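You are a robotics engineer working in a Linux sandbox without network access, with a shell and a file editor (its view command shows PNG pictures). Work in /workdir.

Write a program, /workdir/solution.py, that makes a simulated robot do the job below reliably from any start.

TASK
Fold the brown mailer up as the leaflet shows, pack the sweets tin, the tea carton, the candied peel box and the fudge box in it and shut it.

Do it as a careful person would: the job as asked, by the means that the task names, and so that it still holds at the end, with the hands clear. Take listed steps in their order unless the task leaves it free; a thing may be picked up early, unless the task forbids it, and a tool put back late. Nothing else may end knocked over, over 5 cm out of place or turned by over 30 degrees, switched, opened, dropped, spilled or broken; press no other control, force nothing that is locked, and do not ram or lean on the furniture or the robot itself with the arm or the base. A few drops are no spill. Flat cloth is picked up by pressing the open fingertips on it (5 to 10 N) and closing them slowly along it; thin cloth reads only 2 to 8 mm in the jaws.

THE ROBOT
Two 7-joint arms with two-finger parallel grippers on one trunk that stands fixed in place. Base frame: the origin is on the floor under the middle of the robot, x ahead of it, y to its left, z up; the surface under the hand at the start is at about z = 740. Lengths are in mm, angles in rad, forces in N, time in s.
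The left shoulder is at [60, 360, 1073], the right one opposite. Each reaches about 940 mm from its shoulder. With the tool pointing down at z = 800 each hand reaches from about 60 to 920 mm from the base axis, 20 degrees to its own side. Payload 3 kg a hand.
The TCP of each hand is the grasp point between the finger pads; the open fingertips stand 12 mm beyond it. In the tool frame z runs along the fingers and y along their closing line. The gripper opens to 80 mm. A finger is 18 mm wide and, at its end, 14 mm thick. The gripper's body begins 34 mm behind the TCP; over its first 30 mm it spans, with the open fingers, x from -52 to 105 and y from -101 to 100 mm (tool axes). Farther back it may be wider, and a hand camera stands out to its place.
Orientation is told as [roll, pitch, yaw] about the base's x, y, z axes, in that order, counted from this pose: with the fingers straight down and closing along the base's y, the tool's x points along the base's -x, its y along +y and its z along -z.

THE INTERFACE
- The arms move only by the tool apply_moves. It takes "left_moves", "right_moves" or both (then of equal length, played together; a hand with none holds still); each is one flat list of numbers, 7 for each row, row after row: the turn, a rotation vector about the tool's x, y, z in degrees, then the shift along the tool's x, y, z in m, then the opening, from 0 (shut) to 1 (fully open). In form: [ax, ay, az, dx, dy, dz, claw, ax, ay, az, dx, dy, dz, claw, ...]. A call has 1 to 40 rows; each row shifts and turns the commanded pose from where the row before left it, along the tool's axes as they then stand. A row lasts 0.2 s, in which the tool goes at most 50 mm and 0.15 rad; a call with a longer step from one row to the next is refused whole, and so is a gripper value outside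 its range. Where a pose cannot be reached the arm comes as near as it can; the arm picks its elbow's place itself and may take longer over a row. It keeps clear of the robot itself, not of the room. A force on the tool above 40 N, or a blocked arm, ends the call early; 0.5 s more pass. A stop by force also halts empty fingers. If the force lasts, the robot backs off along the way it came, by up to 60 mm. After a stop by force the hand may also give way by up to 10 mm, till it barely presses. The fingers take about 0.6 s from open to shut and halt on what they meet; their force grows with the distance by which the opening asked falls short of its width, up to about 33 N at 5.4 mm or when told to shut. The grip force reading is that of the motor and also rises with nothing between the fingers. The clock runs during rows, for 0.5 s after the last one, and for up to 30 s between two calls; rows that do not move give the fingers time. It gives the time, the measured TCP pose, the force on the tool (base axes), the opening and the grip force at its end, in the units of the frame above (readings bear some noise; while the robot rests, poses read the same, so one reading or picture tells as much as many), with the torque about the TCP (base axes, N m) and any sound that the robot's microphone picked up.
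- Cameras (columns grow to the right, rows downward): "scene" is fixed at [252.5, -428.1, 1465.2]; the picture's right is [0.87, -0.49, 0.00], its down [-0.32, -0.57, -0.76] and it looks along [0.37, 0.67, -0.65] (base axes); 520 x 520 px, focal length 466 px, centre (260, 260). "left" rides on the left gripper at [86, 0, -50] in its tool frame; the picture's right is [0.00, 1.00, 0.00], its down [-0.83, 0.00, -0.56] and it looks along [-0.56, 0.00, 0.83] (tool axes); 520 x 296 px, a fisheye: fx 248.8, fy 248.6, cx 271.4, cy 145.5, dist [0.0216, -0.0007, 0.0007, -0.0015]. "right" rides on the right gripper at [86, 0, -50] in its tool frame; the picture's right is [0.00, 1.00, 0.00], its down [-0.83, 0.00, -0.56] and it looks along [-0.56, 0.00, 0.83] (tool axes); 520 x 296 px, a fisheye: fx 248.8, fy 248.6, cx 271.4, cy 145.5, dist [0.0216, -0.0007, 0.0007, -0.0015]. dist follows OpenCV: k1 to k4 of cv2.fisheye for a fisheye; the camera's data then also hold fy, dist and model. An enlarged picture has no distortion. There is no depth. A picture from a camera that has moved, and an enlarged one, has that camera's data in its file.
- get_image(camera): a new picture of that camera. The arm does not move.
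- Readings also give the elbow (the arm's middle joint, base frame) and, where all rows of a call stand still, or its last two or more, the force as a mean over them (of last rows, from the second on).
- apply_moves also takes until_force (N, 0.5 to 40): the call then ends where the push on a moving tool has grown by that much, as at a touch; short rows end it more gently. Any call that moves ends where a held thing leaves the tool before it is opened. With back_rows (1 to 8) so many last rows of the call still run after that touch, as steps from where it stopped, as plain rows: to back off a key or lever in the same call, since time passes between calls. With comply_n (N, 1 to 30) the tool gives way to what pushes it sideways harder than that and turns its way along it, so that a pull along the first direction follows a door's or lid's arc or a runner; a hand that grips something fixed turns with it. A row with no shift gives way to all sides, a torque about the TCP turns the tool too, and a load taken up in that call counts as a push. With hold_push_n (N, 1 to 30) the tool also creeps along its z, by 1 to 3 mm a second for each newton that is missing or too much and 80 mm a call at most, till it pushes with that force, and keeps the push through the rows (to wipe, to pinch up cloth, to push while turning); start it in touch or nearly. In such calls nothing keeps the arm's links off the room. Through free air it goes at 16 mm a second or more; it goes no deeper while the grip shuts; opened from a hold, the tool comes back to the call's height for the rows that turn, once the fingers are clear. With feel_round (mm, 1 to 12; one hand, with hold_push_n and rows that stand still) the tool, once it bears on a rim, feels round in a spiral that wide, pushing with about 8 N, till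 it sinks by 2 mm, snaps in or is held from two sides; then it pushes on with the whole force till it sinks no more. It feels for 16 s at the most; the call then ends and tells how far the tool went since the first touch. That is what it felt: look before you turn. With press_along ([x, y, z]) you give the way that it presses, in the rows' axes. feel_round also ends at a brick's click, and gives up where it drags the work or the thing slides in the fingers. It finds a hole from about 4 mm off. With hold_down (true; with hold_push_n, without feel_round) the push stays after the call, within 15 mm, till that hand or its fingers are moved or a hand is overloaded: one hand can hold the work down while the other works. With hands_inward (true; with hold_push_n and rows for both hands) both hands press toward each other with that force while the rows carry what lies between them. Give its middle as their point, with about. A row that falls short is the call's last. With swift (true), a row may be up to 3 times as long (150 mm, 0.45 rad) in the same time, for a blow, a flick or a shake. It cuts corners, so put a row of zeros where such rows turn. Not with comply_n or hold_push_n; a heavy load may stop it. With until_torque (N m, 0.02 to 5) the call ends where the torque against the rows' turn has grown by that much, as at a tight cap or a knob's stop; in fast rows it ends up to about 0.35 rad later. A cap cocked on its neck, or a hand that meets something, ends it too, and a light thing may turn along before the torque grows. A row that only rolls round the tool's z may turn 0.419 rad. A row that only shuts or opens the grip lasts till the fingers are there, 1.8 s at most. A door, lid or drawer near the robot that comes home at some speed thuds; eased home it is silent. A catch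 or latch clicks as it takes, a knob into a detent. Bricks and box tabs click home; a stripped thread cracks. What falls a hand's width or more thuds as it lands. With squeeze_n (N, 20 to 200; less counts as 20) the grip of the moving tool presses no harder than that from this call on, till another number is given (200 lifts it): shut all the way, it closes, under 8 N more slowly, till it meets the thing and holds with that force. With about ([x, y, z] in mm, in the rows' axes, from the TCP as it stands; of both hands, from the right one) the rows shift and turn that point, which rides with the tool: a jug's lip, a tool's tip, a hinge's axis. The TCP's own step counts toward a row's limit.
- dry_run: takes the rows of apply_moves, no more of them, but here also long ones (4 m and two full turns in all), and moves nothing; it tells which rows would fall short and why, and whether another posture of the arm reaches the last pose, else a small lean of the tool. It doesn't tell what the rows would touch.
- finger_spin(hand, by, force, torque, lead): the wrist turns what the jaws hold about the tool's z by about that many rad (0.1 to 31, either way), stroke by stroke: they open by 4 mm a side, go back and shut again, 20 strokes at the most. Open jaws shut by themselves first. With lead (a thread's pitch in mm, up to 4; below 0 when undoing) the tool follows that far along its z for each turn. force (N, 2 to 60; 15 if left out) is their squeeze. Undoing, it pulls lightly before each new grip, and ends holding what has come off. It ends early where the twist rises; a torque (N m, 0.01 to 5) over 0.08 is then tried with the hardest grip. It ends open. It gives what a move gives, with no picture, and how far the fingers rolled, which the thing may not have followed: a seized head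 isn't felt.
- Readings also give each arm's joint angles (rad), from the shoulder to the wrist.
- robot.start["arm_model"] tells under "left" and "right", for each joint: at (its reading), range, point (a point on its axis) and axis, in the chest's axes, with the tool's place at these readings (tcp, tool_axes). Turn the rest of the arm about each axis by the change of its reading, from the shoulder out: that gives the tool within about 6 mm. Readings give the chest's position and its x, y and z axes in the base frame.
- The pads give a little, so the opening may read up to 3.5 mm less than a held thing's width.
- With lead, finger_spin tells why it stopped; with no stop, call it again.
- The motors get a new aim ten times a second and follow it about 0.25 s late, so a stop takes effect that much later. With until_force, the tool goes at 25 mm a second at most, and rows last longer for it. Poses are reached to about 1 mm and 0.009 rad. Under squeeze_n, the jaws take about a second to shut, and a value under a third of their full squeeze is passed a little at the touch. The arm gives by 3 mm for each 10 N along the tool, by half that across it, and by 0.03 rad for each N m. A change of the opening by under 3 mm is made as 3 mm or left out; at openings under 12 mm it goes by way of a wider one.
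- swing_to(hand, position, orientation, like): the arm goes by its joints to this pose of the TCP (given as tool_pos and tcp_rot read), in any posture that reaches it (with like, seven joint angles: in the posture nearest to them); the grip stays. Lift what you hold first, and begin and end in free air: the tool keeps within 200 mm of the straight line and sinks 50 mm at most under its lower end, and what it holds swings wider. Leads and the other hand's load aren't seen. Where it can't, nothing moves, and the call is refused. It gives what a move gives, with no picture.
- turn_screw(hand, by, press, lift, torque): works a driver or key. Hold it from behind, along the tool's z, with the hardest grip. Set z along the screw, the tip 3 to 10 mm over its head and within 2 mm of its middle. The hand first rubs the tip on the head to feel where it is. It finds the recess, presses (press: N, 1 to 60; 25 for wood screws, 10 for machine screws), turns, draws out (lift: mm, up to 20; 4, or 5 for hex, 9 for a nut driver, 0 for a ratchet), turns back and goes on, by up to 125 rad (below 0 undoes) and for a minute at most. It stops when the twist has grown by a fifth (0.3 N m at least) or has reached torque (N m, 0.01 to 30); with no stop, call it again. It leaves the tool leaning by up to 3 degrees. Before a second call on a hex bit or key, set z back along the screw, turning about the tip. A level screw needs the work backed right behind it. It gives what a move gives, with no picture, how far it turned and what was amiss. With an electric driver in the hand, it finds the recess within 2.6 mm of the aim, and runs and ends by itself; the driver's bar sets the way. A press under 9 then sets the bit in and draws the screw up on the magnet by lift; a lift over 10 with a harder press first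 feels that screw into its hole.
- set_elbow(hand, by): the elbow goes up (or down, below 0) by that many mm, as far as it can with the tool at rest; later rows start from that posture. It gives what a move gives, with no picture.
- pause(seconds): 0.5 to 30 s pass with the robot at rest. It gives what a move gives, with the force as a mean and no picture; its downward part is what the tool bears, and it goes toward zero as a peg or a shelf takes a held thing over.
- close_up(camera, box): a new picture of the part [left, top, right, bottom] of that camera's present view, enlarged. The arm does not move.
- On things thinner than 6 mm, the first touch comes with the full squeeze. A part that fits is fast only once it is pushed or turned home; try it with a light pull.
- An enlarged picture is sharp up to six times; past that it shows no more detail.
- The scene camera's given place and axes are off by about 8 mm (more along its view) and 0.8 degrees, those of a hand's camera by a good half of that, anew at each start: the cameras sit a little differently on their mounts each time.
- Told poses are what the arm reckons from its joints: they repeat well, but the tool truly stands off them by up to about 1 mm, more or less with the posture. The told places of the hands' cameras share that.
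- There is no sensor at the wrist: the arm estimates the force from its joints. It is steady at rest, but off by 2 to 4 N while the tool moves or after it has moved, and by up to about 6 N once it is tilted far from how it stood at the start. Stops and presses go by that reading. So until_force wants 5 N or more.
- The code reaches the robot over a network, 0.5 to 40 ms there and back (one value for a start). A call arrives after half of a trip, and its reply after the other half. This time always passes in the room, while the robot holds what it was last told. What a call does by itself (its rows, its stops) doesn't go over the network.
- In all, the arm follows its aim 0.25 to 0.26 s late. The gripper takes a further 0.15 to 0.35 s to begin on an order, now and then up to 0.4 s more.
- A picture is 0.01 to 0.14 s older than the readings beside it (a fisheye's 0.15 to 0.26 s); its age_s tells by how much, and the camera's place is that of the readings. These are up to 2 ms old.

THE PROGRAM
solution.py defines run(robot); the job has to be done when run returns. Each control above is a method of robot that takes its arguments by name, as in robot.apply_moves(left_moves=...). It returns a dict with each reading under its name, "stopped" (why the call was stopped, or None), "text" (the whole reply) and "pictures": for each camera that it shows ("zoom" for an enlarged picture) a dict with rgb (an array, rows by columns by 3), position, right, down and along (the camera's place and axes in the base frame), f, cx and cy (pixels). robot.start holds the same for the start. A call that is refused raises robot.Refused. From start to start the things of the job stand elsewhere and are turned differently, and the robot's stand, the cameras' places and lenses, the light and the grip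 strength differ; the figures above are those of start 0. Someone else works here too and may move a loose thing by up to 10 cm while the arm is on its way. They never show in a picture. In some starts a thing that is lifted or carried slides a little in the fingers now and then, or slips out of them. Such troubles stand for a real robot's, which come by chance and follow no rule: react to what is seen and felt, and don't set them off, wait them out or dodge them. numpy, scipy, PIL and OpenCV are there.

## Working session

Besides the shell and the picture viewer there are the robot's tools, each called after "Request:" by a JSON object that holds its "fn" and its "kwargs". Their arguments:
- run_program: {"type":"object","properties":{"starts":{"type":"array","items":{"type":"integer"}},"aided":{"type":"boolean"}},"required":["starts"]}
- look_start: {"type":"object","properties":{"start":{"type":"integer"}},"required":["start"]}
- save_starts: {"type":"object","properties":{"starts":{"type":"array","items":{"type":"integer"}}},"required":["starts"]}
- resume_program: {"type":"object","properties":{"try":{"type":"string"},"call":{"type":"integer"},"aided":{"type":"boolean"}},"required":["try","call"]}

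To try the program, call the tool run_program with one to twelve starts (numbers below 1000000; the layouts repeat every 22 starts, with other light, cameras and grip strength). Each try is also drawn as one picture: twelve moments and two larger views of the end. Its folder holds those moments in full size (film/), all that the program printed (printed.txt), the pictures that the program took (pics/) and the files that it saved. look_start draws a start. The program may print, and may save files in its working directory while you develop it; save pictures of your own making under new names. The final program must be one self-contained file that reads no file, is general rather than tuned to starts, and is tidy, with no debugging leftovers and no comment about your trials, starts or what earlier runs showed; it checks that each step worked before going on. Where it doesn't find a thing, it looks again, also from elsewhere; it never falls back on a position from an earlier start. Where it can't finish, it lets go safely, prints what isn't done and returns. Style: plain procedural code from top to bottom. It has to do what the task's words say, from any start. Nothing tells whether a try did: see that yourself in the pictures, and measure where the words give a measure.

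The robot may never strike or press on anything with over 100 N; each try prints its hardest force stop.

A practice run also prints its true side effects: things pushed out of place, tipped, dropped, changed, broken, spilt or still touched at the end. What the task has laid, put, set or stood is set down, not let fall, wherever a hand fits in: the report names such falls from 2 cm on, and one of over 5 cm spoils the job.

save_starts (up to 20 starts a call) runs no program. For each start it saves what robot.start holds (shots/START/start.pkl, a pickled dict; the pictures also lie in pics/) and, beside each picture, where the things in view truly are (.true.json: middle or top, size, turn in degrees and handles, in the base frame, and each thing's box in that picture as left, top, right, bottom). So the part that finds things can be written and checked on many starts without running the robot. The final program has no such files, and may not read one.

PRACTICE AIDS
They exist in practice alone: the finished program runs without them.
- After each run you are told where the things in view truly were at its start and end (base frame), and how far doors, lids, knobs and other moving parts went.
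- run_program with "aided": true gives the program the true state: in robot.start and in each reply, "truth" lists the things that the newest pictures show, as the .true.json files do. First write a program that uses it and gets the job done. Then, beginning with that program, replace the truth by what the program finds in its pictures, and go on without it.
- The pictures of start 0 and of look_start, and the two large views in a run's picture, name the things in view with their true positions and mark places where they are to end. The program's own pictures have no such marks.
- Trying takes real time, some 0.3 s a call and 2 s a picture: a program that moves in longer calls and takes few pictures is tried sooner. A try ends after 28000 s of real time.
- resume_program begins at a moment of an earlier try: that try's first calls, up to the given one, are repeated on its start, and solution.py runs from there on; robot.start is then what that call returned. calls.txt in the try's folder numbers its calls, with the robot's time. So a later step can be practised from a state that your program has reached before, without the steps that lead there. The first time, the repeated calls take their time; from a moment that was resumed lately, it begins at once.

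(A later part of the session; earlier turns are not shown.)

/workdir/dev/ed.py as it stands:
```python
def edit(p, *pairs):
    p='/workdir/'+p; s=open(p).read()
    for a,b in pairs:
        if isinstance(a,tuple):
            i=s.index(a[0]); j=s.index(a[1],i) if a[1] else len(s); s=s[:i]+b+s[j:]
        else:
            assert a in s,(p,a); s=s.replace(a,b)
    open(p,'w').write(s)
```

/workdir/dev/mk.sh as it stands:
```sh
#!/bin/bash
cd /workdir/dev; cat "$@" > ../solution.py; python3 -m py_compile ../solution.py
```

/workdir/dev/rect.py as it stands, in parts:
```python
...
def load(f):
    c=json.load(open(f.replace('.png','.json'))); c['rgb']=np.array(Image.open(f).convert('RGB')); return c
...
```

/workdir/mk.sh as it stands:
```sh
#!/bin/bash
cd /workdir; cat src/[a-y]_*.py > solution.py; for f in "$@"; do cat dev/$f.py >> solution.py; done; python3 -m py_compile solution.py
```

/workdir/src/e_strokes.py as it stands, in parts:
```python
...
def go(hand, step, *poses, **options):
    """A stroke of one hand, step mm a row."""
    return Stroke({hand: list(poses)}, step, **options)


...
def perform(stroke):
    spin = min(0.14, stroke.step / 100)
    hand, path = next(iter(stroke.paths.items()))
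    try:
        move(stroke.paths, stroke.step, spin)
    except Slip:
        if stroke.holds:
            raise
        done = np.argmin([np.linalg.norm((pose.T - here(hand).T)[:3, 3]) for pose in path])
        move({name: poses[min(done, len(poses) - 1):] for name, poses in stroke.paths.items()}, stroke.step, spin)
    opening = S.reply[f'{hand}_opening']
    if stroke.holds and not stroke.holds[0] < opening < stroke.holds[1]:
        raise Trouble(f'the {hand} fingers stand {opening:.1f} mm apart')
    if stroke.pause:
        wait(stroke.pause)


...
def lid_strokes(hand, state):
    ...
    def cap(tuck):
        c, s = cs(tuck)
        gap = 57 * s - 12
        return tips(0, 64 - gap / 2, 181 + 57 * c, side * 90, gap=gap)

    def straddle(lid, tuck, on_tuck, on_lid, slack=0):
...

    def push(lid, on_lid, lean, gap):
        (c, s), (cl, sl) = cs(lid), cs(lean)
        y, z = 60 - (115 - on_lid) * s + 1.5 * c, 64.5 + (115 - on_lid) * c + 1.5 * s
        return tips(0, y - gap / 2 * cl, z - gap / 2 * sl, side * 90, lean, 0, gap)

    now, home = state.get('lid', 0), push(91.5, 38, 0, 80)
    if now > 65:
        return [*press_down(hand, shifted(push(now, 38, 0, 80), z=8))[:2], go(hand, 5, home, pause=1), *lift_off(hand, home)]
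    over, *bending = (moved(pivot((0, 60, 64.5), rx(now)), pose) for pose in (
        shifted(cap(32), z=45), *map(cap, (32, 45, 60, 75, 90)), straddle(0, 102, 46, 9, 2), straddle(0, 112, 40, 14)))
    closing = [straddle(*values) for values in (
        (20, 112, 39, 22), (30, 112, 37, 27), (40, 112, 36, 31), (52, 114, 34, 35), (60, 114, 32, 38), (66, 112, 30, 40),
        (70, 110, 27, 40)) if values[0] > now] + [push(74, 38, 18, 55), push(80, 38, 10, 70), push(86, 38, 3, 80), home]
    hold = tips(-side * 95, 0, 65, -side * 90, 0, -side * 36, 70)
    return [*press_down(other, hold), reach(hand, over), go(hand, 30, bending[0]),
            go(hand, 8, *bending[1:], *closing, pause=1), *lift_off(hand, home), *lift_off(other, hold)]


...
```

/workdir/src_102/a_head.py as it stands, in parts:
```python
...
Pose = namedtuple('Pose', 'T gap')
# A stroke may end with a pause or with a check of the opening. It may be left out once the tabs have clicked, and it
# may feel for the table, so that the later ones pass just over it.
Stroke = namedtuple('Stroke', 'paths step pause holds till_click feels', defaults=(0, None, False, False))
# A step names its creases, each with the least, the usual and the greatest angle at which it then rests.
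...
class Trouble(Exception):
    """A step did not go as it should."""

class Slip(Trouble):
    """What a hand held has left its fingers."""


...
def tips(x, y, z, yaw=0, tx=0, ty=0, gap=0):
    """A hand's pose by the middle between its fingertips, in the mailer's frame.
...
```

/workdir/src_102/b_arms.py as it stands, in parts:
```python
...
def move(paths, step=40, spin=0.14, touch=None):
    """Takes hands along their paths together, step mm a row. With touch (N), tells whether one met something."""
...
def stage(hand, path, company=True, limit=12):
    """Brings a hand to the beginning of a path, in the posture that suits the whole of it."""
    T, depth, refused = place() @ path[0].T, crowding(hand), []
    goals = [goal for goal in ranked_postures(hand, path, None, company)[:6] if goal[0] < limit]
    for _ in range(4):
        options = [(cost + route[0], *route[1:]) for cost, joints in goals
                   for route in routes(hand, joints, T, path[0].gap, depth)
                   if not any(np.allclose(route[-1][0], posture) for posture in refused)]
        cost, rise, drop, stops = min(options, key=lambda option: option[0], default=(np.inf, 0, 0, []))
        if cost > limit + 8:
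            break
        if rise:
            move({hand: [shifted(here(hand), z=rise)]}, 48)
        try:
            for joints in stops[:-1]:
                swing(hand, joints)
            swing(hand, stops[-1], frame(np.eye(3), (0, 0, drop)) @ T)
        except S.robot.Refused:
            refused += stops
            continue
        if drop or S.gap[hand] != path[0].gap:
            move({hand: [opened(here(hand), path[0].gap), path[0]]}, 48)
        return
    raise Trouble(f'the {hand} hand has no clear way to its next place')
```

```bash
cd /workdir; cat dev/tail0.py dev/res.py dev/s_lid.py dev/lg.py dev/pv.py dev/p13.py
```

```text
# ---- development only
import pickle, time, traceback
np.set_printoptions(precision=1, suppress=True, linewidth=200)
class Spy:
    def __init__(s, robot):
        s.r = robot; s.start = robot.start; s.Refused = robot.Refused; s.truth = {}; s.fresh = {}; s.n = 0; s.shots = []; s.states = {}; s.note(robot.start)
    def note(s, r):
        for t in r.get('truth', []): s.truth[t['name']] = t
    def __getattr__(s, name):
        def call(**kw):
            s.n += 1
            try: r = getattr(s.r, name)(**kw)
            except s.Refused as e: s.n -= 1; print('REFUSED', name, str(e)[:120]); raise
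            s.note(r)
            if r.get('stopped') and 'as was asked' not in r['stopped']: print('   STOP', s.n, name, r['stopped'][:90])
            for k in r:
                if 'leant' in k and name not in ('get_image', 'close_up'): print('   LEANT', s.n, k)
            if name in ('get_image', 'close_up'):
                for t in r.get('truth') or []: s.fresh[t['name']] = t
                s.shots.append(dict(n=s.n, camera=kw['camera'], picture=list(r['pictures'].values())[0], truth=r.get('truth'), reply={k: v for k, v in S.reply.items() if k not in ('pictures', 'text', 'truth')}, gap=dict(S.gap), mailer=dict(getattr(S, 'mailer', {})), tag=getattr(S, 'tag', ''), mounts=dict(S.mounts), goods=dict(getattr(S, 'goods', {}))))
            else: s.fresh = {}
            open('log.txt', 'a').write(f'{s.n} {name} ' + repr({k: v for k, v in r.items() if k not in ('pictures', 'truth', 'text')}) + '\n')
            return r
        return call
def short(st):
    return f"({st['x']:.1f},{st['y']:.1f},{st['yaw']:.1f}) " + ' '.join(f"{''.join(w[0] for w in k.split())}={v:.0f}" for k, v in st.items() if k in PANELS and abs(v) > 2.5)
def off_truth():
    T = S.robot.fresh
    if 'brown mailer' not in T: return ''
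    t = T['brown mailer']; d = seen_from(flat(*t['centre'][:2], t['yaw']), place()[:3, 3])
    out = f" | off {d[0]:.1f},{d[1]:.1f},{wrap(S.mailer['yaw'] - t['yaw']):.1f}" + (f" tilt {t['tilt']}" if t['tilt'] else '')
    for k, v in T.items():
        c = k[13:].replace('lid wing', 'wing').replace('tuck flap', 'tuck')
        if 'now' in v and c in PANELS and abs(v['now'] - S.mailer.get(c, 0)) > 7: out += f" {''.join(w[0] for w in c.split())}!{v['now']:.0f}"
    return out
_move, _locate, _fold, _run, _survey = move, locate, fold, run, survey
def move(paths, step=40, spin=0.14, touch=None):
    r = _move(paths, step, spin, touch)
    for h in paths:
        f = np.linalg.norm(S.reply[f'{h}_force'])
        if f > 27: print(f'   force {h} {f:.0f} at call {S.robot.n}')
    return r
def locate(views, guesses, creases=()):
    q = _locate(views, guesses, creases)
    full = f"[{S.robot.n} t={S.reply['clock']:.0f}] q{q:.2f} {short(S.mailer)} c{S.clicks} {off_truth()}"
    open('looks.txt', 'a').write(f'{len(views)} ' + full + '\n')
    if len(views) > 2: print(f"[{S.robot.n}] q{q:.2f}", *(f'{S.mailer[c]:.0f}' for c in creases), spot(S.mailer).round() if not creases else '', f'c{S.clicks}' if S.clicks else '', off_truth())
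    return q
def survey():
    V = _survey(); print(f"[{S.robot.n}] survey", short(S.mailer), off_truth(), {k[:3]: tuple(spot(v).round().astype(int).tolist()) for k, v in S.goods.items()}); return V
def fold(number):
    S.tag = STEPS[number].name; print(f'--{number}@{S.robot.n}', end=' ')
    S.robot.states[S.robot.n] = pickle.dumps((number, {k: v for k, v in vars(S).items() if k not in ('robot', 'reply', 'source')}))
    _fold(number)
def run(robot):
    spy = Spy(robot); t0 = time.time()
    try: globals().get('main', _run)(spy)
    except Exception: print([l.strip() for l in traceback.format_exc().splitlines() if '^' not in l and '~' not in l][-5:])
    pickle.dump(dict(start=robot.start, shots=spy.shots, truth=spy.truth, states=spy.states), open('shots.pkl', 'wb'))
    print('real', round(time.time() - t0), 'cpu', round(time.process_time()), 'clock', S.reply['clock'])
_look_from = look_from
def look_from(hand, pose):
    r = _look_from(hand, pose)
    if not r: print(f'(nolook {hand[0]} {S.robot.n})', end=' ')
    return r

def restore(robot, run, call):
    number, state = pickle.loads(pickle.load(open(f'/workdir/runs/{run}/shots.pkl', 'rb'))['states'][call])
    begin0 = dict(working='left', holding=None, packed=[], piles={1: 3, -1: 3}, clicks=0, mishaps=[], objected=False, doubts=[])
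    vars(S).update(begin0); vars(S).update(state); S.robot = robot; robot.n = call; wait(0.5)
    return number
def ab(name): return ''.join(w[0] for w in name.split())
def st(tag='', cams=CAMERAS, only=None):
    S.robot.fresh = {}
    for c in cams: S.robot.get_image(camera=c)
    T = S.robot.fresh; s = f"[{tag} {S.robot.n}]"
    for h in HANDS:
        M = within(measured(h)); p = M[:3, 3] + 12 * M[:3, 2]
        if p[2] < 235: s += f" {h[0]}{p.round().astype(int)} F{np.round(place()[:3,:3].T @ S.reply[h+'_force']).astype(int)} o{S.reply[h+'_opening']:.1f} |"
    for k, v in T.items():
        c = k[13:].replace('lid wing', 'wing').replace('tuck flap', 'tuck')
        if 'now' in v and c in PANELS and abs(v['now']) > 1.5 and (not only or any(o in c for o in only)): s += f" {ab(c)}={v['now']:.0f}"
    if 'brown mailer' in T:
        t = T['brown mailer']; d = seen_from(place(), t['centre']); s += f" M({d[0]:.1f},{d[1]:.1f},{wrap(t['yaw'] - S.mailer['yaw']):.1f})" + (f" tilt {t['tilt']}" if t['tilt'] else '')
    print(' '.join(s.split()), S.reply.get('heard') or '')
def play_each(strokes, show=None, **k):
    ways = legs(strokes)
    for i, stroke in enumerate(strokes):
        try:
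            if not stroke.step: stage(*ways[i], True)
            elif stroke.till_click and S.clicks > 1: continue
            else: perform(stroke)
        except Trouble as t:
            st(f'{i} trouble', **k); raise
        if show is None or i in show: st(i, **k)
def from_truth():
    S.robot.fresh = {}
    for c in CAMERAS: S.robot.get_image(camera=c)
    T = S.robot.fresh; t = T['brown mailer']
    S.mailer = dict(S.mailer, x=t['centre'][0], y=t['centre'][1], yaw=t['yaw'])
    for k, v in T.items():
        c = k[13:].replace('lid wing', 'wing').replace('tuck flap', 'tuck')
        if 'now' in v and c in PANELS: S.mailer[c] = v['now']
    S.aim = {h: measured(h) for h in HANDS}; S.gap = {h: S.reply[h + '_opening'] for h in HANDS}

def single(strokes):
    out = []
    for s_ in strokes:
        (hand, path), = s_.paths.items()
        out += [s_] if not s_.step or s_.step > 8 else [s_._replace(paths={hand: [p]}, pause=0) for p in path]
    return out
def main(robot):
    if robot.start['clock'] < 1: return _run(robot)
    restore(robot, '102_start25', 396)
    S.aim = {h: measured(h) for h in HANDS}; S.gap = dict(left=80, right=80)
    DX, DY, PRE = 0, 0, 45
    if PRE:
        P = [moved(pivot((0, 60, 64.5), rx(a)), tips(0, 76, 160, -90)) for a in range(0, PRE + 1, 5)]
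        play_each([reach('left', shifted(P[0], 0, 10, 90)), go('left', 30, shifted(P[0], 0, 10), *P, pause=2), go('left', 30, *P[::-1], shifted(P[0], 0, 10, 90))], show=[])
        inspect([S.mailer], STEPS[11].creases)
    from_truth()
    S.mailer = put(S.mailer, (*carry(place(), (DX, DY, 0))[:2], S.mailer['yaw']))
    try: play_each(single(easiest_way(STEPS[11], S.mailer)[1]), only=['wing', 'lid', 'tuck'], cams=['scene', 'right'])
    except Trouble as t: print(t)
import sys,numpy as np
from numpy import array
np.set_printoptions(precision=0,suppress=True,linewidth=200)
run,a,b=sys.argv[1],int(sys.argv[2]),int(sys.argv[3])
for l in open(f'/workdir/runs/{run}/log.txt'):
    n,name,r=l.split(' ',2)
    if a<=int(n)<=b and name not in('get_image','close_up'):
        r=eval(r,{'array':array,'np':np})
        print(n,name[:5],r['clock'],' | '.join(f"{h[0]} {r[h+'_tool_pos'][0]:.1f} {r[h+'_tool_pos'][1]:.1f} {r[h+'_tool_pos'][2]-740:.1f} F{array(r[h+'_force'])} o{r[h+'_opening']:.1f}" for h in('left','right')),(r['stopped'] or '')[:30],r.get('heard') or '')
import sys,pickle,numpy as np
from PIL import Image, ImageDraw
run=sys.argv[1]; a,b=map(int,sys.argv[2:4]); d=pickle.load(open(f'/workdir/runs/{run}/shots.pkl','rb'))
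sh=[s for s in d['shots'] if a<=s['n']<=b][:12]
W=Image.new('RGB',(1560,330*((len(sh)+2)//3)))
for i,s in enumerate(sh):
    im=Image.fromarray(s['picture']['rgb']); im.thumbnail((520,330)); ImageDraw.Draw(im).text((4,4),f"{s['n']} {s['camera']}",fill=(255,0,0)); W.paste(im,((i%3)*520,(i//3)*330))
W.save('/workdir/pics/a.png')
import sys; a=sys.argv[1:]; sys.argv=sys.argv[:1]
exec(open('/workdir/dev/p8.py').read().split('if args:')[0])
def along(hand,path):
    q=ranked_postures(hand,path,None,False)[0]; out=[]; j=q[1]
    for pose in path:
        (j,),shape,_=follow(hand,j[None],place()@pose.T,6); m,r=whole_arm(hand,shape,pose.gap); out.append((m[0],r))
    return q[0],out
for run in a:
    d=load_run(run); reset(d['start']); k=max(d['states']); state_at(d,k); S.reply=d['start']; S.gap={h:80 for h in HANDS}
    S.mailer=d['shots'][[i for i,s in enumerate(d['shots']) if s['n']>k][0]]['mailer']
    for hand in HANDS:
        st=lid_strokes(hand,S.mailer); L=legs(st); (h1,p1),(h2,p2)=L.values()
        if h1!=hand: h1,p1,h2,p2=h2,p2,h1,p1
        c1,A=along(h1,p1); c2,B=along(h2,p2); b,rb=B[2]
        g=[]
        for p,ra in A:
            dd=np.linalg.norm(p[:,None]-b,axis=2)-ra[:,None]-rb; g.append((round(dd.min()),*map(int,np.unravel_index(dd.argmin(),dd.shape))))
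        print(run,hand,round(c1,1),round(c2,1),[x[0] for x in g],min(g))
```

```bash
cd /workdir; ls runs | tail -8; cat runs/104_start25/printed.txt; sed -i 's/DX, DY, PRE = 0, 0, 45/DX, DY, PRE = 4, 4, 0/' dev/s_lid.py; python3 - <<'E'
import sys; sys.path.insert(0,'dev')
from ed import edit
edit('src/e_strokes.py', ("""straddle(0, 102, 46, 9, 2), straddle(0, 112, 40, 14)))""","""straddle(0, 103, 46, 9, 2), straddle(0, 114, 40, 14)))"""),
("""(20, 112, 39, 22), (30, 112, 37, 27), (40, 112, 36, 31), (52, 114, 34, 35), (60, 114, 32, 38), (66, 112, 30, 40),
        (70, 110, 27, 40))""","""(20, 114, 39, 22), (30, 114, 37, 27), (40, 114, 36, 31), (52, 116, 34, 35), (60, 116, 32, 38), (66, 114, 30, 40),
        (70, 112, 27, 40))"""))
E
./mk.sh tail0 res s_lid
```

```text
100_start31
101_start31
102_start25
102_start28
102_start34
102_start38
103_start25
104_start25
[411] q0.74 18 47    | off 1.7,2.3,0.6 lw!97
[0 418] l[-218 -50 230] F[-1 -1 0] o80.0 | r[ 94 0 146] F[-1 -2 2] o69.6 | rw=97 t=48 l=18 lw=97 M(0.0,0.0,0.0) 
[1 421] l[-218 -50 230] F[-1 -1 1] o80.0 | r[94 0 70] F[-1 -1 2] o69.6 | rw=97 l=18 t=48 lw=97 M(0.0,0.0,0.0) 
[2 424] l[-218 -50 230] F[-1 0 0] o80.0 | r[94 0 65] F[ 0 -2 12] o69.5 | rw=97 l=18 t=48 lw=97 M(0.0,0.0,0.0) 
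[3 428] r[95 0 65] F[ 0 -2 12] o69.5 | rw=97 t=48 l=18 lw=97 M(-0.1,1.0,0.0) 
[4 431] l[ 0 3 220] F[-2 -1 2] o18.6 | r[95 0 65] F[ 0 -2 13] o69.5 | t=48 rw=97 l=18 lw=97 M(-0.1,1.0,0.0) 
[5 434] l[ 0 1 210] F[0 0 2] o28.6 | r[95 0 65] F[ 0 -2 12] o69.5 | t=48 rw=97 l=18 lw=97 M(-0.1,1.0,0.0) 
[6 437] l[ 0 -1 198] F[ 0 -1 3] o37.6 | r[95 0 65] F[ 0 -2 12] o69.6 | t=58 rw=97 l=19 lw=97 M(-0.1,1.0,0.0) 
[7 440] l[ 0 2 184] F[-2 -1 4] o42.9 | r[95 0 65] F[ 0 -2 12] o69.6 | t=74 rw=97 l=19 lw=97 M(-0.1,1.0,0.0) 
[8 443] l[ 0 5 170] F[ 0 -2 2] o46.0 | r[95 0 65] F[ 0 -2 12] o69.6 | t=88 rw=97 l=20 lw=97 M(-0.1,1.0,0.0) 
[9 446] l[ 0 6 160] F[-1 -2 3] o49.4 | r[95 0 65] F[ 0 -2 12] o69.6 | t=98 rw=97 l=22 lw=97 M(-0.1,1.0,0.0) 
[10 449] l[ 0 11 156] F[-2 -4 2] o39.6 | r[95 1 65] F[ 0 -2 12] o69.5 | t=109 rw=97 l=21 lw=97 M(-0.1,1.0,0.0) 
[11 452] l[ 0 9 151] F[-1 -2 4] o40.0 | r[95 1 65] F[ 0 -2 12] o69.5 | t=108 rw=97 l=22 lw=97 M(-0.1,1.0,0.0) 
[12 455] l[ 0 -3 140] F[ 1 -1 3] o39.3 | r[95 1 65] F[ 0 -2 11] o69.5 | t=109 rw=97 l=32 lw=97 M(-0.1,1.0,0.0) 
[13 458] l[ 0 -13 128] F[-1 -1 5] o40.0 | r[95 1 65] F[ 0 -1 12] o69.5 | t=109 rw=97 l=40 lw=97 M(-0.1,1.0,0.0) 
[14 461] l[ 0 -22 110] F[ 1 -2 6] o39.9 | r[95 1 65] F[ 0 -1 11] o69.5 | t=111 rw=97 l=52 lw=97 M(-0.1,1.0,0.0) 
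[15 464] l[ 0 -26 99] F[-1 -5 6] o40.0 | r[95 0 65] F[ 0 -2 10] o69.5 | t=112 rw=97 l=60 lw=97 M(-0.1,1.0,0.0) 
[16 467] l[ 0 -28 90] F[ 0 -2 4] o40.6 | r[95 0 65] F[ 1 -1 10] o69.5 | t=111 rw=97 l=66 lw=97 M(-0.1,1.0,0.0) 
[17 470] l[ 0 -31 84] F[ 0 -2 3] o43.9 | r[95 0 65] F[ 1 -1 10] o69.5 | rw=97 t=104 l=70 lw=97 M(-0.1,1.0,0.0) 
[18 473] l[ 0 -38 79] F[-1 3 3] o55.4 | r[95 1 65] F[ 1 -1 10] o69.5 | t=102 rw=97 l=72 lw=97 M(-0.1,1.0,0.0) 
[19 476] l[ 0 -50 73] F[0 1 2] o70.3 | r[95 1 65] F[ 2 0 10] o69.5 | t=99 rw=97 l=79 lw=97 M(-0.1,1.0,0.0) 
[20 479] l[ 0 -57 70] F[0 0 0] o80.0 | r[95 1 65] F[ 1 -1 10] o69.5 | rw=97 t=94 l=85 lw=96 M(-0.1,1.0,0.0) 
[21 482] l[ 0 -57 65] F[-1 -1 1] o80.0 | r[95 1 65] F[ 1 -1 10] o69.5 | rw=97 t=89 l=90 lw=96 M(-0.1,1.0,0.0) 
[22 485] l[ 0 -58 144] F[ 0 0 -2] o80.0 | r[95 1 65] F[ 1 -1 10] o69.6 | rw=97 l=90 t=89 lw=96 M(-0.1,1.0,0.0) 
[23 488] l[ 0 -57 144] F[-1 0 -1] o80.0 | r[ 96 0 144] F[ 0 -1 2] o69.6 | l=90 rw=97 t=89 lw=96 M(-0.1,1.0,0.0) 
real 163 cpu 4 clock 741.7
```

Request:
{"fn": "resume_program", "kwargs": {"try": "102_start25", "call": 396, "aided": true}}

```text
start 25: the program ran to its end; ended at 714 s after 78 calls; force stops 0; side effects: none; picture: runs/105_start25/film.png
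truly, at the start (base frame, mm): brown mailer middle [482.0, 257.0, 741.0], turned -78.0 degrees; sweets tin middle [398.0, 614.0, 750.0], turned 36.0 degrees; brown mailer inside top [486.0, 258.0, 743.0], turned -78.0 degrees; tea carton middle [526.0, 606.0, 750.0], turned -81.0 degrees; candied peel box middle [635.0, 611.0, 749.0], turned 126.0 degrees; fudge box middle [610.0, 477.0, 750.0], turned 104.0 degrees; brown mailer left inner wall middle [441.0, 446.0, 741.0], turned to 0.0 degrees (shut 90.0, open 0.0); brown mailer left wall top middle [448.0, 413.0, 741.0], turned to 0.0 degrees (shut 90.0, open 0.0); brown mailer left outer wall middle [456.0, 379.0, 741.0], turned to -0.0 degrees (shut 90.0, open 0.0); brown mailer left front ear middle [370.0, 351.0, 741.0], turned to -0.0 degrees (shut 90.0, open 0.0); holder side middle [421.0, -85.0, 766.0], turned -90.0 degrees; holder side middle [375.0, -85.0, 766.0], turned -90.0 degrees; brown mailer left back ear middle [545.0, 389.0, 741.0], turned to 0.0 degrees (shut 90.0, open 0.0); brown mailer right front ear middle [420.0, 124.0, 741.0], turned to -0.0 degrees (shut 90.0, open 0.0); holder side middle [467.0, -85.0, 766.0], turned -90.0 degrees; brown mailer right inner wall middle [524.0, 67.0, 741.0], turned to 0.0 degrees (shut 90.0, open 0.0)
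truly, at the end (base frame, mm): brown mailer middle [511.0, 241.0, 741.0], turned -97.0 degrees; sweets tin middle [512.0, 272.0, 773.0], turned -8.0 degrees; candied peel box middle [508.0, 205.0, 772.0], turned -8.0 degrees; fudge box middle [508.0, 207.0, 753.0], turned 171.0 degrees; brown mailer right wall top middle [500.0, 151.0, 805.0], turned to 80.8 degrees (shut 90.0, open 0.0); brown mailer lid middle [511.0, 241.0, 803.0], turned to 90.4 degrees (shut 90.0, open 0.0); brown mailer right lid wing middle [501.0, 162.0, 780.0], turned to 95.8 degrees (shut 90.0, open 0.0); brown mailer right inner wall middle [500.0, 155.0, 775.0], turned to 98.5 degrees (shut 90.0, open 0.0); brown mailer right outer wall middle [499.0, 148.0, 773.0], turned to 89.6 degrees (shut 90.0, open 0.0); brown mailer tuck flap middle [455.0, 248.0, 773.0], turned to 89.2 degrees (shut 90.0, open 0.0); brown mailer front wall middle [452.0, 248.0, 773.0], turned to 89.2 degrees (shut 90.0, open 0.0); brown mailer right front ear middle [467.0, 155.0, 772.0], turned to 89.5 degrees (shut 90.0, open 0.0); brown mailer left wall top middle [522.0, 330.0, 805.0], turned to 79.5 degrees (shut 90.0, open 0.0); brown mailer left lid wing middle [521.0, 320.0, 780.0], turned to 95.8 degrees (shut 90.0, open 0.0); brown mailer left inner wall middle [521.0, 326.0, 775.0], turned to 99.8 degrees (shut 90.0, open 0.0); brown mailer left outer wall middle [522.0, 334.0, 773.0], turned to 89.7 degrees (shut 90.0, open 0.0)
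truly, parts that move: brown mailer left inner wall turns from 90 (shut) to 0 (open) degrees: 0 at the start, 0 to 99.8 on the way, 99.8 at the end; brown mailer left wall top turns from 90 (shut) to 0 (open) degrees: 0 at the start, 0 to 79.5 on the way, 79.5 at the end; brown mailer left outer wall turns from 90 (shut) to 0 (open) degrees: -0 at the start, -0 to 89.7 on the way, 89.7 at the end; brown mailer left front ear turns from 90 (shut) to 0 (open) degrees: -0 at the start, -0 to -0 on the way, -0 at the end; brown mailer left back ear turns from 90 (shut) to 0 (open) degrees: 0 at the start, 0 to 0 on the way, 0 at the end; brown mailer right front ear turns from 90 (shut) to 0 (open) degrees: -0 at the start, -0 to 89.6 on the way, 89.5 at the end; brown mailer right inner wall turns from 90 (shut) to 0 (open) degrees: 0 at the start, 0 to 98.5 on the way, 98.5 at the end; brown mailer left lid wing turns from 90 (shut) to 0 (open) degrees: 96.6 at the start, 95.8 to 96.6 on the way, 95.8 at the end
-65 230] F[-1 1 1] o80.0 | r[95 0 69] F[-1 -1 0] o69.6 | rw=97 t=48 lw=97 M(-4.0,-4.0,0.0) 
[2 410] l[-223 -65 230] F[-1 1 1] o80.0 | r[95 -1 62] F[ 1 -3 5] o69.5 | rw=97 t=48 lw=97 M(-4.0,-4.0,0.0) 
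[3 414] r[95 -1 62] F[ 1 -3 5] o69.5 | rw=97 t=48 lw=97 M(-4.0,-4.0,0.0) 
[4 417] l[ 0 47 229] F[0 1 0] o18.3 | r[95 -1 62] F[ 1 -3 6] o69.5 | t=48 rw=97 lw=97 M(-4.0,-4.0,0.0) 
[5 420] l[ 0 42 221] F[0 1 1] o28.3 | r[95 0 62] F[ 1 -2 5] o69.5 | t=48 rw=97 lw=97 M(-4.0,-4.0,0.0) 
[6 423] l[ 0 38 209] F[0 1 1] o37.4 | r[95 0 62] F[ 0 -2 4] o69.5 | t=57 rw=97 l=2 lw=97 M(-4.0,-4.0,0.0) 
[7 426] l[ 0 36 195] F[ 1 -1 3] o43.5 | r[95 0 62] F[ 0 -2 5] o69.5 | t=73 rw=97 l=2 lw=97 M(-4.0,-4.0,0.0) 
[8 429] l[ 0 36 181] F[-1 -1 4] o43.5 | r[95 0 62] F[ 0 -2 5] o69.5 | t=90 rw=97 l=2 lw=97 M(-4.0,-4.0,0.0) 
[9 432] l[ 0 34 171] F[ 0 -1 3] o48.6 | r[95 0 62] F[ 0 -2 5] o69.5 | t=102 rw=97 l=4 lw=97 M(-4.0,-4.0,0.0) 
[10 435] l[ 0 37 166] F[-1 -1 5] o38.7 | r[95 0 62] F[ 0 -2 5] o69.5 | t=114 l=2 rw=97 lw=97 M(-4.0,-4.0,0.0) 
[11 438] l[ 0 11 151] F[-1 0 4] o39.0 | r[95 0 62] F[ 0 -2 5] o69.5 | t=117 rw=96 l=14 lw=96 M(-4.0,-4.0,0.0) 
[12 441] l[ 0 -1 141] F[-1 2 8] o39.4 | r[95 0 62] F[ 0 -2 5] o69.6 | t=117 rw=96 l=24 lw=96 M(-4.0,-4.0,0.0) 
[13 444] l[ 0 -12 128] F[-2 0 7] o39.4 | r[95 0 62] F[ 0 -2 4] o69.6 | t=118 rw=96 l=35 lw=96 M(-4.0,-4.0,0.0) 
[14 447] l[ 0 -21 110] F[ 0 -1 5] o39.6 | r[95 0 62] F[ 0 -2 5] o69.5 | t=122 rw=96 l=47 lw=96 M(-4.0,-4.0,0.0) 
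[15 450] l[ 0 -25 100] F[ 1 -2 7] o39.4 | r[95 0 62] F[ 1 -2 5] o69.5 | t=122 rw=96 l=55 lw=96 M(-4.0,-4.0,0.0) 
[16 453] l[ 0 -28 90] F[0 0 4] o41.5 | r[95 0 62] F[ 0 -2 4] o69.6 | t=120 rw=96 l=63 lw=96 M(-4.1,-3.0,0.0) 
[17 456] l[ 0 -30 85] F[-1 -2 5] o41.4 | r[95 0 62] F[ 1 -2 5] o69.6 | t=119 rw=96 l=67 lw=96 M(-4.1,-3.0,0.0) 
[18 459] l[ 0 -39 79] F[1 1 2] o55.6 | r[95 0 62] F[ 0 -2 5] o69.5 | t=103 rw=96 l=71 lw=96 M(-4.9,-5.1,0.0) 
[19 462] l[ 0 -50 74] F[0 2 2] o69.8 | r[95 0 61] F[ 1 -2 5] o69.5 | t=100 rw=96 l=78 lw=96 M(-4.9,-5.1,0.0) 
[20 465] l[ 0 -57 70] F[-2 1 2] o79.6 | r[95 0 61] F[ 0 -2 5] o69.5 | t=95 rw=96 l=84 lw=96 M(-5.0,-4.1,0.0) 
[21 468] l[ 0 -57 65] F[0 1 4] o79.5 | r[95 0 61] F[ 0 -2 5] o69.5 | rw=96 t=89 l=90 lw=96 M(-5.0,-4.1,0.0) 
[22 471] l[ 0 -57 144] F[ 0 0 -1] o79.6 | r[95 0 62] F[ 0 -1 4] o69.5 | rw=96 l=90 t=89 lw=96 M(-5.0,-4.1,0.0) 
[23 474] l[ 0 -57 144] F[ 0 0 -1] o79.6 | r[ 95 0 145] F[-1 0 1] o69.6 | l=90 rw=96 t=89 lw=96 M(-5.0,-4.1,0.0) 
real 128 cpu 2 clock 713.5
```

```bash
cd /workdir; sed -i 's/DX, DY, PRE = 4, 4, 0/DX, DY, PRE = -4, -4, 0/' dev/s_lid.py; sed -i "s/only=\['wing', 'lid', 'tuck'\], cams=\['scene', 'right'\]/only=['lid', 'tuck'], cams=['scene', 'right'], show=[2,6,8,10,12,14,15,16,17,18,19,21,23]/" dev/s_lid.py; ./mk.sh tail0 res s_lid
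```

```text
(no output)
```

Request:
{"fn": "resume_program", "kwargs": {"try": "102_start25", "call": 396, "aided": true}}

```text
start 25: the program ran to its end; ended at 706 s after 30 calls; force stops 1, the hardest at 40 N; side effects: gift box flap is still touched; gift box left side is still touched; gift box left roll is still touched; picture: runs/106_start25/film.png
truly, at the start (base frame, mm): brown mailer middle [482.0, 257.0, 741.0], turned -78.0 degrees; sweets tin middle [398.0, 614.0, 750.0], turned 36.0 degrees; brown mailer inside top [486.0, 258.0, 743.0], turned -78.0 degrees; tea carton middle [526.0, 606.0, 750.0], turned -81.0 degrees; candied peel box middle [635.0, 611.0, 749.0], turned 126.0 degrees; fudge box middle [610.0, 477.0, 750.0], turned 104.0 degrees; brown mailer left inner wall middle [441.0, 446.0, 741.0], turned to 0.0 degrees (shut 90.0, open 0.0); brown mailer left wall top middle [448.0, 413.0, 741.0], turned to 0.0 degrees (shut 90.0, open 0.0); brown mailer left outer wall middle [456.0, 379.0, 741.0], turned to -0.0 degrees (shut 90.0, open 0.0); brown mailer left front ear middle [370.0, 351.0, 741.0], turned to -0.0 degrees (shut 90.0, open 0.0); holder side middle [421.0, -85.0, 766.0], turned -90.0 degrees; holder side middle [375.0, -85.0, 766.0], turned -90.0 degrees; brown mailer left back ear middle [545.0, 389.0, 741.0], turned to 0.0 degrees (shut 90.0, open 0.0); brown mailer right front ear middle [420.0, 124.0, 741.0], turned to -0.0 degrees (shut 90.0, open 0.0); holder side middle [467.0, -85.0, 766.0], turned -90.0 degrees; brown mailer right inner wall middle [524.0, 67.0, 741.0], turned to 0.0 degrees (shut 90.0, open 0.0)
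truly, at the end (base frame, mm): brown mailer middle [552.0, 237.0, 741.0], turned -88.0 degrees; sweets tin middle [534.0, 269.0, 773.0], turned -2.0 degrees; tea carton middle [538.0, 269.0, 753.0], turned 178.0 degrees; candied peel box middle [535.0, 202.0, 772.0], turned -2.0 degrees; fudge box middle [534.0, 204.0, 753.0], turned 176.0 degrees; brown mailer tuck flap middle [509.0, 236.0, 888.0], turned to 59.9 degrees (shut 90.0, open 0.0); brown mailer left wall top middle [549.0, 327.0, 805.0], turned to 79.6 degrees (shut 90.0, open 0.0); brown mailer left lid wing middle [552.0, 316.0, 835.0], turned to 96.6 degrees (shut 90.0, open 0.0); brown mailer left outer wall middle [549.0, 330.0, 773.0], turned to 89.7 degrees (shut 90.0, open 0.0); brown mailer lid middle [573.0, 238.0, 849.0], turned to 38.6 degrees (shut 90.0, open 0.0); brown mailer right lid wing middle [558.0, 158.0, 835.0], turned to 96.9 degrees (shut 90.0, open 0.0); brown mailer front wall middle [493.0, 235.0, 773.0], turned to 89.6 degrees (shut 90.0, open 0.0); brown mailer right wall top middle [555.0, 147.0, 805.0], turned to 80.8 degrees (shut 90.0, open 0.0); brown mailer back wall middle [610.0, 239.0, 773.0], turned to 90.9 degrees (shut 90.0, open 0.0); brown mailer right front ear middle [522.0, 146.0, 772.0], turned to 89.5 degrees (shut 90.0, open 0.0); brown mailer right inner wall middle [555.0, 151.0, 775.0], turned to 98.5 degrees (shut 90.0, open 0.0)
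truly, parts that move: brown mailer left inner wall turns from 90 (shut) to 0 (open) degrees: 0 at the start, 0 to 99.8 on the way, 99.6 at the end; brown mailer left wall top turns from 90 (shut) to 0 (open) degrees: 0 at the start, 0 to 79.6 on the way, 79.6 at the end; brown mailer left outer wall turns from 90 (shut) to 0 (open) degrees: -0 at the start, -0 to 90.3 on the way, 89.7 at the end; brown mailer left front ear turns from 90 (shut) to 0 (open) degrees: -0 at the start, -0 to -0 on the way, -0 at the end; brown mailer left back ear turns from 90 (shut) to 0 (open) degrees: 0 at the start, 0 to 0 on the way, 0 at the end; brown mailer right front ear turns from 90 (shut) to 0 (open) degrees: -0 at the start, -0 to 89.5 on the way, 89.5 at the end; brown mailer right inner wall turns from 90 (shut) to 0 (open) degrees: 0 at the start, 0 to 98.5 on the way, 98.5 at the end; brown mailer left lid wing turns from 90 (shut) to 0 (open) degrees: 96.6 at the start, 96.6 to 96.6 on the way, 96.6 at the end
[2 406] l[-95 0 62] F[-2 -1 8] o70.0 | r[225 -58 230] F[-1 -1 2] o79.6 | t=48 M(4.0,4.0,0.0) 
[6 414] l[-96 0 62] F[-3 0 6] o69.9 | r[ 1 37 208] F[-1 -1 2] o37.0 | t=61 M(4.0,4.0,0.0) 
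[8 418] l[-96 0 62] F[-3 0 6] o70.0 | r[ 1 35 180] F[ 0 -2 3] o46.2 | t=91 M(4.0,4.0,0.0) 
[10 422] l[-95 0 62] F[-3 1 5] o69.8 | r[ 0 37 178] F[ 4 -3 26] o39.0 | t=94 l=3 M(4.0,4.0,0.0) 
   STOP 424 apply_moves stopped in row 3 (left hand): the force on the tool passed its limit at 40 N (the readings
[12 trouble 426] l[-96 1 64] F[-3 -1 2] o70.0 | r[ 1 5 150] F[2 0 3] o38.9 | t=60 l=39 M(2.0,45.1,9.0) 
stopped in row 3 (left hand): the force on the tool passed its limit at 40 N (the readings are from after the stop)
real 67 cpu 2 clock 705.9
```

```bash
cd /workdir; python3 - <<'E'
import sys; sys.path.insert(0,'dev')
from ed import edit
edit('src/e_strokes.py',
("""        gap = 57 * s - 12
        return tips(0, 64 - gap / 2,""","""        gap = 57 * s - 6
        return tips(0, 70 - gap / 2,"""),
("straddle(0, 103, 46, 9, 2), straddle(0, 114, 40, 14)))","straddle(0, 103, 46, 9, 8), straddle(0, 114, 40, 14)))"),
("go(hand, 8, *bending[1:], *closing, pause=1)","go(hand, 8, *bending[1:], *closing, pause=1, limit=18)"),
("go(hand, 5, home, pause=1), *lift_off","go(hand, 5, home, pause=1, limit=18), *lift_off"),
("""        move(stroke.paths, stroke.step, spin)
    except Slip:""","""        if move(stroke.paths, stroke.step, spin, stroke.limit):
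            raise Trouble(f'the {hand} hand has met something')
    except Slip:"""),
)
edit('src/a_head.py',
("""# A stroke may end with a pause or with a check of the opening. It may be left out once the tabs have clicked, and it
# may feel for the table, so that the later ones pass just over it.
Stroke = namedtuple('Stroke', 'paths step pause holds till_click feels', defaults=(0, None, False, False))""",
"""# A stroke may end with a pause or with a check of the opening, and it may have a limit to its force. It may be left
# out once the tabs have clicked, and it may feel for the table, so that the later ones pass just over it.
Stroke = namedtuple('Stroke', 'paths step pause holds limit till_click feels', defaults=(0, None, None, False, False))"""),
("""class Slip(Trouble):""","""class NoWay(Trouble):
    \"\"\"A hand cannot get to where it should go.\"\"\"


class Slip(Trouble):"""))
edit('src/b_arms.py',("raise Trouble(f'the {hand} hand has no clear way","raise NoWay(f'the {hand} hand has no clear way"))
E
./mk.sh tail0 res s_lid
```

```text
(no output)
```

Request:
{"fn": "resume_program", "kwargs": {"try": "102_start25", "call": 396, "aided": true}}

```text
start 25: the program ran to its end; ended at 718 s after 57 calls; force stops 0; side effects: none; picture: runs/107_start25/film.png
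truly, at the start (base frame, mm): brown mailer middle [482.0, 257.0, 741.0], turned -78.0 degrees; sweets tin middle [398.0, 614.0, 750.0], turned 36.0 degrees; brown mailer inside top [486.0, 258.0, 743.0], turned -78.0 degrees; tea carton middle [526.0, 606.0, 750.0], turned -81.0 degrees; candied peel box middle [635.0, 611.0, 749.0], turned 126.0 degrees; fudge box middle [610.0, 477.0, 750.0], turned 104.0 degrees; brown mailer left inner wall middle [441.0, 446.0, 741.0], turned to 0.0 degrees (shut 90.0, open 0.0); brown mailer left wall top middle [448.0, 413.0, 741.0], turned to 0.0 degrees (shut 90.0, open 0.0); brown mailer left outer wall middle [456.0, 379.0, 741.0], turned to -0.0 degrees (shut 90.0, open 0.0); brown mailer left front ear middle [370.0, 351.0, 741.0], turned to -0.0 degrees (shut 90.0, open 0.0); holder side middle [421.0, -85.0, 766.0], turned -90.0 degrees; holder side middle [375.0, -85.0, 766.0], turned -90.0 degrees; brown mailer left back ear middle [545.0, 389.0, 741.0], turned to 0.0 degrees (shut 90.0, open 0.0); brown mailer right front ear middle [420.0, 124.0, 741.0], turned to -0.0 degrees (shut 90.0, open 0.0); holder side middle [467.0, -85.0, 766.0], turned -90.0 degrees; brown mailer right inner wall middle [524.0, 67.0, 741.0], turned to 0.0 degrees (shut 90.0, open 0.0)
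truly, at the end (base frame, mm): brown mailer middle [532.0, 238.0, 741.0], turned -92.0 degrees; sweets tin middle [523.0, 270.0, 773.0], turned -4.0 degrees; candied peel box middle [521.0, 203.0, 772.0], turned -5.0 degrees; fudge box middle [520.0, 205.0, 753.0], turned 173.0 degrees; brown mailer tuck flap middle [472.0, 240.0, 874.0], turned to 42.2 degrees (shut 90.0, open 0.0); brown mailer left lid wing middle [532.0, 317.0, 823.0], turned to 96.5 degrees (shut 90.0, open 0.0); brown mailer left wall top middle [535.0, 328.0, 805.0], turned to 79.6 degrees (shut 90.0, open 0.0); brown mailer lid middle [544.0, 237.0, 840.0], turned to 50.2 degrees (shut 90.0, open 0.0); brown mailer left outer wall middle [535.0, 331.0, 773.0], turned to 89.7 degrees (shut 90.0, open 0.0); brown mailer front wall middle [473.0, 240.0, 773.0], turned to 90.6 degrees (shut 90.0, open 0.0); brown mailer right lid wing middle [526.0, 159.0, 823.0], turned to 96.9 degrees (shut 90.0, open 0.0); brown mailer right wall top middle [528.0, 148.0, 805.0], turned to 80.8 degrees (shut 90.0, open 0.0); brown mailer right front ear middle [496.0, 149.0, 771.0], turned to 89.5 degrees (shut 90.0, open 0.0); brown mailer right inner wall middle [528.0, 152.0, 775.0], turned to 98.5 degrees (shut 90.0, open 0.0); brown mailer back wall middle [590.0, 236.0, 773.0], turned to 91.2 degrees (shut 90.0, open 0.0); brown mailer right outer wall middle [528.0, 144.0, 773.0], turned to 89.6 degrees (shut 90.0, open 0.0)
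truly, parts that move: brown mailer left inner wall turns from 90 (shut) to 0 (open) degrees: 0 at the start, 0 to 99.8 on the way, 99.6 at the end; brown mailer left wall top turns from 90 (shut) to 0 (open) degrees: 0 at the start, 0 to 79.6 on the way, 79.6 at the end; brown mailer left outer wall turns from 90 (shut) to 0 (open) degrees: -0 at the start, -0 to 89.7 on the way, 89.7 at the end; brown mailer left front ear turns from 90 (shut) to 0 (open) degrees: -0 at the start, -0 to -0 on the way, -0 at the end; brown mailer left back ear turns from 90 (shut) to 0 (open) degrees: 0 at the start, 0 to 0 on the way, 0 at the end; brown mailer right front ear turns from 90 (shut) to 0 (open) degrees: -0 at the start, -0 to 89.5 on the way, 89.5 at the end; brown mailer right inner wall turns from 90 (shut) to 0 (open) degrees: 0 at the start, 0 to 98.5 on the way, 98.5 at the end; brown mailer left lid wing turns from 90 (shut) to 0 (open) degrees: 96.6 at the start, 96.5 to 96.6 on the way, 96.5 at the end
[2 406] l[-95 0 62] F[ 0 -1 8] o70.0 | r[225 -59 230] F[-1 -1 1] o79.6 | t=48 M(4.0,4.0,0.0) 
[6 414] l[-96 0 62] F[-1 -1 7] o69.9 | r[ 0 42 210] F[0 0 3] o43.4 | t=60 M(4.0,4.0,0.0) 
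[8 418] l[-96 0 62] F[-1 -1 7] o70.0 | r[ 0 38 181] F[-1 -2 3] o49.6 | t=91 M(4.0,4.0,0.0) 
[10 422] l[-96 0 62] F[-1 0 6] o69.8 | r[ 0 39 177] F[ 4 -2 20] o39.8 | t=95 l=3 M(4.0,4.0,0.0) 
[12 426] l[-96 1 63] F[ 0 -1 8] o70.0 | r[ 0 -2 139] F[ 0 -1 5] o39.8 | t=78 l=40 M(3.4,25.1,5.0) 
[14 430] l[-96 1 63] F[ 0 -1 9] o70.0 | r[ 0 -21 109] F[ 2 -2 3] o39.4 | t=73 l=59 M(3.4,25.1,5.0) 
[15 433] l[-96 1 63] F[ 0 -1 10] o70.0 | r[ -1 -26 98] F[-1 -2 2] o39.4 | t=68 l=66 M(3.4,25.1,5.0) 
[16 436] l[-96 1 63] F[ 0 -1 9] o70.0 | r[ 0 -28 89] F[ 1 -3 2] o42.4 | t=65 l=70 M(3.4,25.1,5.0) 
[17 439] l[-96 1 63] F[ 0 -2 9] o70.0 | r[ 0 -29 85] F[1 0 3] o42.4 | t=61 l=73 M(3.4,25.1,5.0) 
[18 442] l[-96 1 63] F[ 0 -2 9] o70.0 | r[ 0 -40 79] F[1 2 3] o54.8 | t=53 l=76 M(3.4,25.1,5.0) 
[19 445] l[-96 1 63] F[ 0 -2 9] o70.0 | r[ 0 -50 73] F[-1 -1 2] o69.9 | t=53 l=81 M(3.4,25.1,5.0) 
[21 449] l[-96 1 63] F[-1 -1 8] o70.0 | r[ -1 -57 69] F[ 4 -2 10] o79.6 | t=41 l=87 M(3.4,25.1,5.0) 
[23 453] l[-95 -1 146] F[-1 0 0] o70.0 | r[ 0 -57 144] F[-1 -1 1] o80.0 | t=42 l=50 M(3.4,25.1,5.0) 
real 106 cpu 2 clock 717.7
```

```bash
cd /workdir; python3 - <<'E'
import pickle,numpy as np
d=pickle.load(open('runs/107_start25/shots.pkl','rb'))
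for s in d['shots'][:5]:
    print(s['n'],s['camera'],{k:round(float(v),1) for k,v in s['mailer'].items() if k in('x','y','yaw','lid','tuck','back wall')},[(t['name'],t.get('now'),t.get('centre')) for t in s['truth'] if t['name'] in('brown mailer lid','brown mailer back wall','brown mailer','brown mailer tuck flap')])
for s in d['shots'][5:16]:
    print(s['n'],s['camera'],[(t['name'][13:],t.get('now'),t.get('centre')) for t in s['truth'] if t['name'] in('brown mailer lid','brown mailer back wall','brown mailer','brown mailer tuck flap')])
E
python3 dev/lg.py 107_start25 404 426; python3 dev/pv.py 107_start25 410 426
```

```text
398 left {'x': 512.7, 'y': 238.3, 'yaw': -97.1, 'back wall': 90.0, 'lid': 2.7, 'tuck': 51.1} [('brown mailer', None, [511.0, 240.0, 741.0]), ('brown mailer tuck flap', 48.4, [544.0, 236.0, 937.0])]
399 right {'x': 512.7, 'y': 238.3, 'yaw': -97.1, 'back wall': 90.0, 'lid': 2.7, 'tuck': 51.1} [('brown mailer', None, [511.0, 240.0, 741.0]), ('brown mailer tuck flap', 48.4, [544.0, 236.0, 937.0])]
400 scene {'x': 512.7, 'y': 238.3, 'yaw': -97.1, 'back wall': 90.0, 'lid': 2.7, 'tuck': 51.1} [('brown mailer', None, [511.0, 240.0, 741.0]), ('brown mailer tuck flap', 48.4, [544.0, 236.0, 937.0])]
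405 scene {'x': 507.5, 'y': 244.5, 'yaw': -97.0, 'back wall': 90.0, 'lid': 2.7, 'tuck': 48.4} [('brown mailer', None, [511.0, 240.0, 741.0]), ('brown mailer back wall', 90.4, [569.0, 233.0, 773.0]), ('brown mailer lid', 1.3, [567.0, 233.0, 862.0]), ('brown mailer tuck flap', 48.4, [544.0, 236.0, 937.0])]
406 right {'x': 507.5, 'y': 244.5, 'yaw': -97.0, 'back wall': 90.0, 'lid': 2.7, 'tuck': 48.4} [('brown mailer', None, [511.0, 240.0, 741.0]), ('brown mailer back wall', 90.4, [569.0, 233.0, 773.0]), ('brown mailer lid', 1.3, [567.0, 233.0, 862.0]), ('brown mailer tuck flap', 48.4, [544.0, 236.0, 937.0])]
413 scene [('', None, [511.0, 240.0, 741.0]), ('tuck flap', 59.4, [543.0, 236.0, 933.0]), ('lid', 0.7, [568.0, 233.0, 862.0]), ('back wall', 90.4, [569.0, 233.0, 773.0])]
414 right [('', None, [511.0, 240.0, 741.0]), ('tuck flap', 59.5, [543.0, 236.0, 933.0]), ('lid', 0.7, [568.0, 233.0, 862.0]), ('back wall', 90.4, [569.0, 233.0, 773.0])]
417 scene [('', None, [511.0, 240.0, 741.0]), ('tuck flap', 90.9, [541.0, 236.0, 918.0]), ('lid', 0.7, [569.0, 233.0, 862.0]), ('back wall', 89.8, [570.0, 233.0, 773.0])]
418 right [('', None, [511.0, 240.0, 741.0]), ('tuck flap', 90.9, [541.0, 236.0, 918.0]), ('lid', 0.7, [569.0, 233.0, 862.0]), ('back wall', 89.8, [570.0, 233.0, 773.0])]
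421 scene [('', None, [511.0, 240.0, 741.0]), ('tuck flap', 94.7, [537.0, 237.0, 915.0]), ('lid', 3.4, [567.0, 233.0, 862.0]), ('back wall', 89.5, [570.0, 233.0, 773.0])]
422 right [('', None, [511.0, 240.0, 741.0]), ('tuck flap', 94.7, [537.0, 237.0, 915.0]), ('lid', 3.4, [567.0, 233.0, 862.0]), ('back wall', 89.5, [570.0, 233.0, 773.0])]
425 scene [('', None, [532.0, 238.0, 741.0]), ('tuck flap', 78.5, [490.0, 240.0, 877.0]), ('lid', 40.5, [552.0, 237.0, 848.0]), ('back wall', 90.9, [590.0, 236.0, 773.0])]
426 right [('', None, [532.0, 238.0, 741.0]), ('tuck flap', 78.5, [490.0, 240.0, 877.0]), ('lid', 40.5, [552.0, 237.0, 848.0]), ('back wall', 90.9, [590.0, 236.0, 773.0])]
429 scene [('', None, [532.0, 238.0, 741.0]), ('tuck flap', 73.0, [470.0, 240.0, 843.0]), ('lid', 58.8, [540.0, 238.0, 833.0]), ('back wall', 91.2, [590.0, 236.0, 773.0])]
430 right [('', None, [532.0, 238.0, 741.0]), ('tuck flap', 72.9, [470.0, 240.0, 843.0]), ('lid', 58.8, [540.0, 238.0, 833.0]), ('back wall', 91.2, [590.0, 236.0, 773.0])]
432 scene [('', None, [532.0, 238.0, 741.0]), ('tuck flap', 68.5, [464.0, 241.0, 829.0]), ('lid', 65.8, [537.0, 238.0, 827.0]), ('back wall', 91.2, [590.0, 236.0, 773.0])]
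404 apply 686.1 l 520.1 345.9 72.0 F[-1.  1.  8.] o70.0 | r 421.3 23.1 240.4 F[-1.  1.  1.] o79.6  
407 apply 688.1 l 520.3 346.3 71.6 F[-1.  1.  7.] o69.9 | r 422.2 22.8 480.8 F[-1.  0. -1.] o79.6  
408 swing 690.9 l 520.2 346.4 71.5 F[-1.  1.  8.] o69.9 | r 555.0 238.7 286.5 F[-0.  2.  1.] o79.6  
409 apply 692.5 l 520.2 346.4 71.5 F[-1.  1.  7.] o69.9 | r 554.8 238.7 286.0 F[-0.  1.  0.] o23.8  
410 apply 693.4 l 520.3 346.4 71.5 F[-1.  1.  6.] o69.9 | r 556.7 238.7 241.5 F[-0. -1.  1.] o23.8  
411 apply 694.4 l 520.3 346.4 71.5 F[-1.  1.  7.] o69.9 | r 552.3 239.6 232.6 F[-0.  1. -0.] o33.9  
412 apply 695.4 l 520.3 346.4 71.5 F[-1.  1.  7.] o69.9 | r 548.2 239.5 221.6 F[0. 0. 3.] o43.4  
415 apply 696.6 l 520.3 346.4 71.5 F[-1.  1.  7.] o70.0 | r 545.5 239.8 207.3 F[-0. -1.  3.] o49.6  
416 apply 697.7 l 520.3 346.4 71.5 F[-1.  1.  7.] o70.0 | r 545.0 239.8 192.7 F[-2.  2.  3.] o49.6  
419 apply 699.3 l 520.3 346.4 71.5 F[0. 1. 6.] o69.8 | r 545.3 240.0 189.4 F[-2. -1. 12.] o54.1  
420 apply 700.5 l 520.3 346.3 71.6 F[1. 1. 6.] o69.8 | r 545.2 240.1 188.9 F[-3. -4. 20.] o39.8  
423 apply 702.4 l 520.7 346.2 73.2 F[-1.  0.  8.] o70.0 | r 513.5 245.0 169.9 F[-3.  1.  8.] o38.9  
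424 apply 703.8 l 520.5 346.2 72.7 F[-1.  0.  8.] o70.0 | r 503.4 244.7 151.2 F[-1.  0.  5.] o39.8  
```

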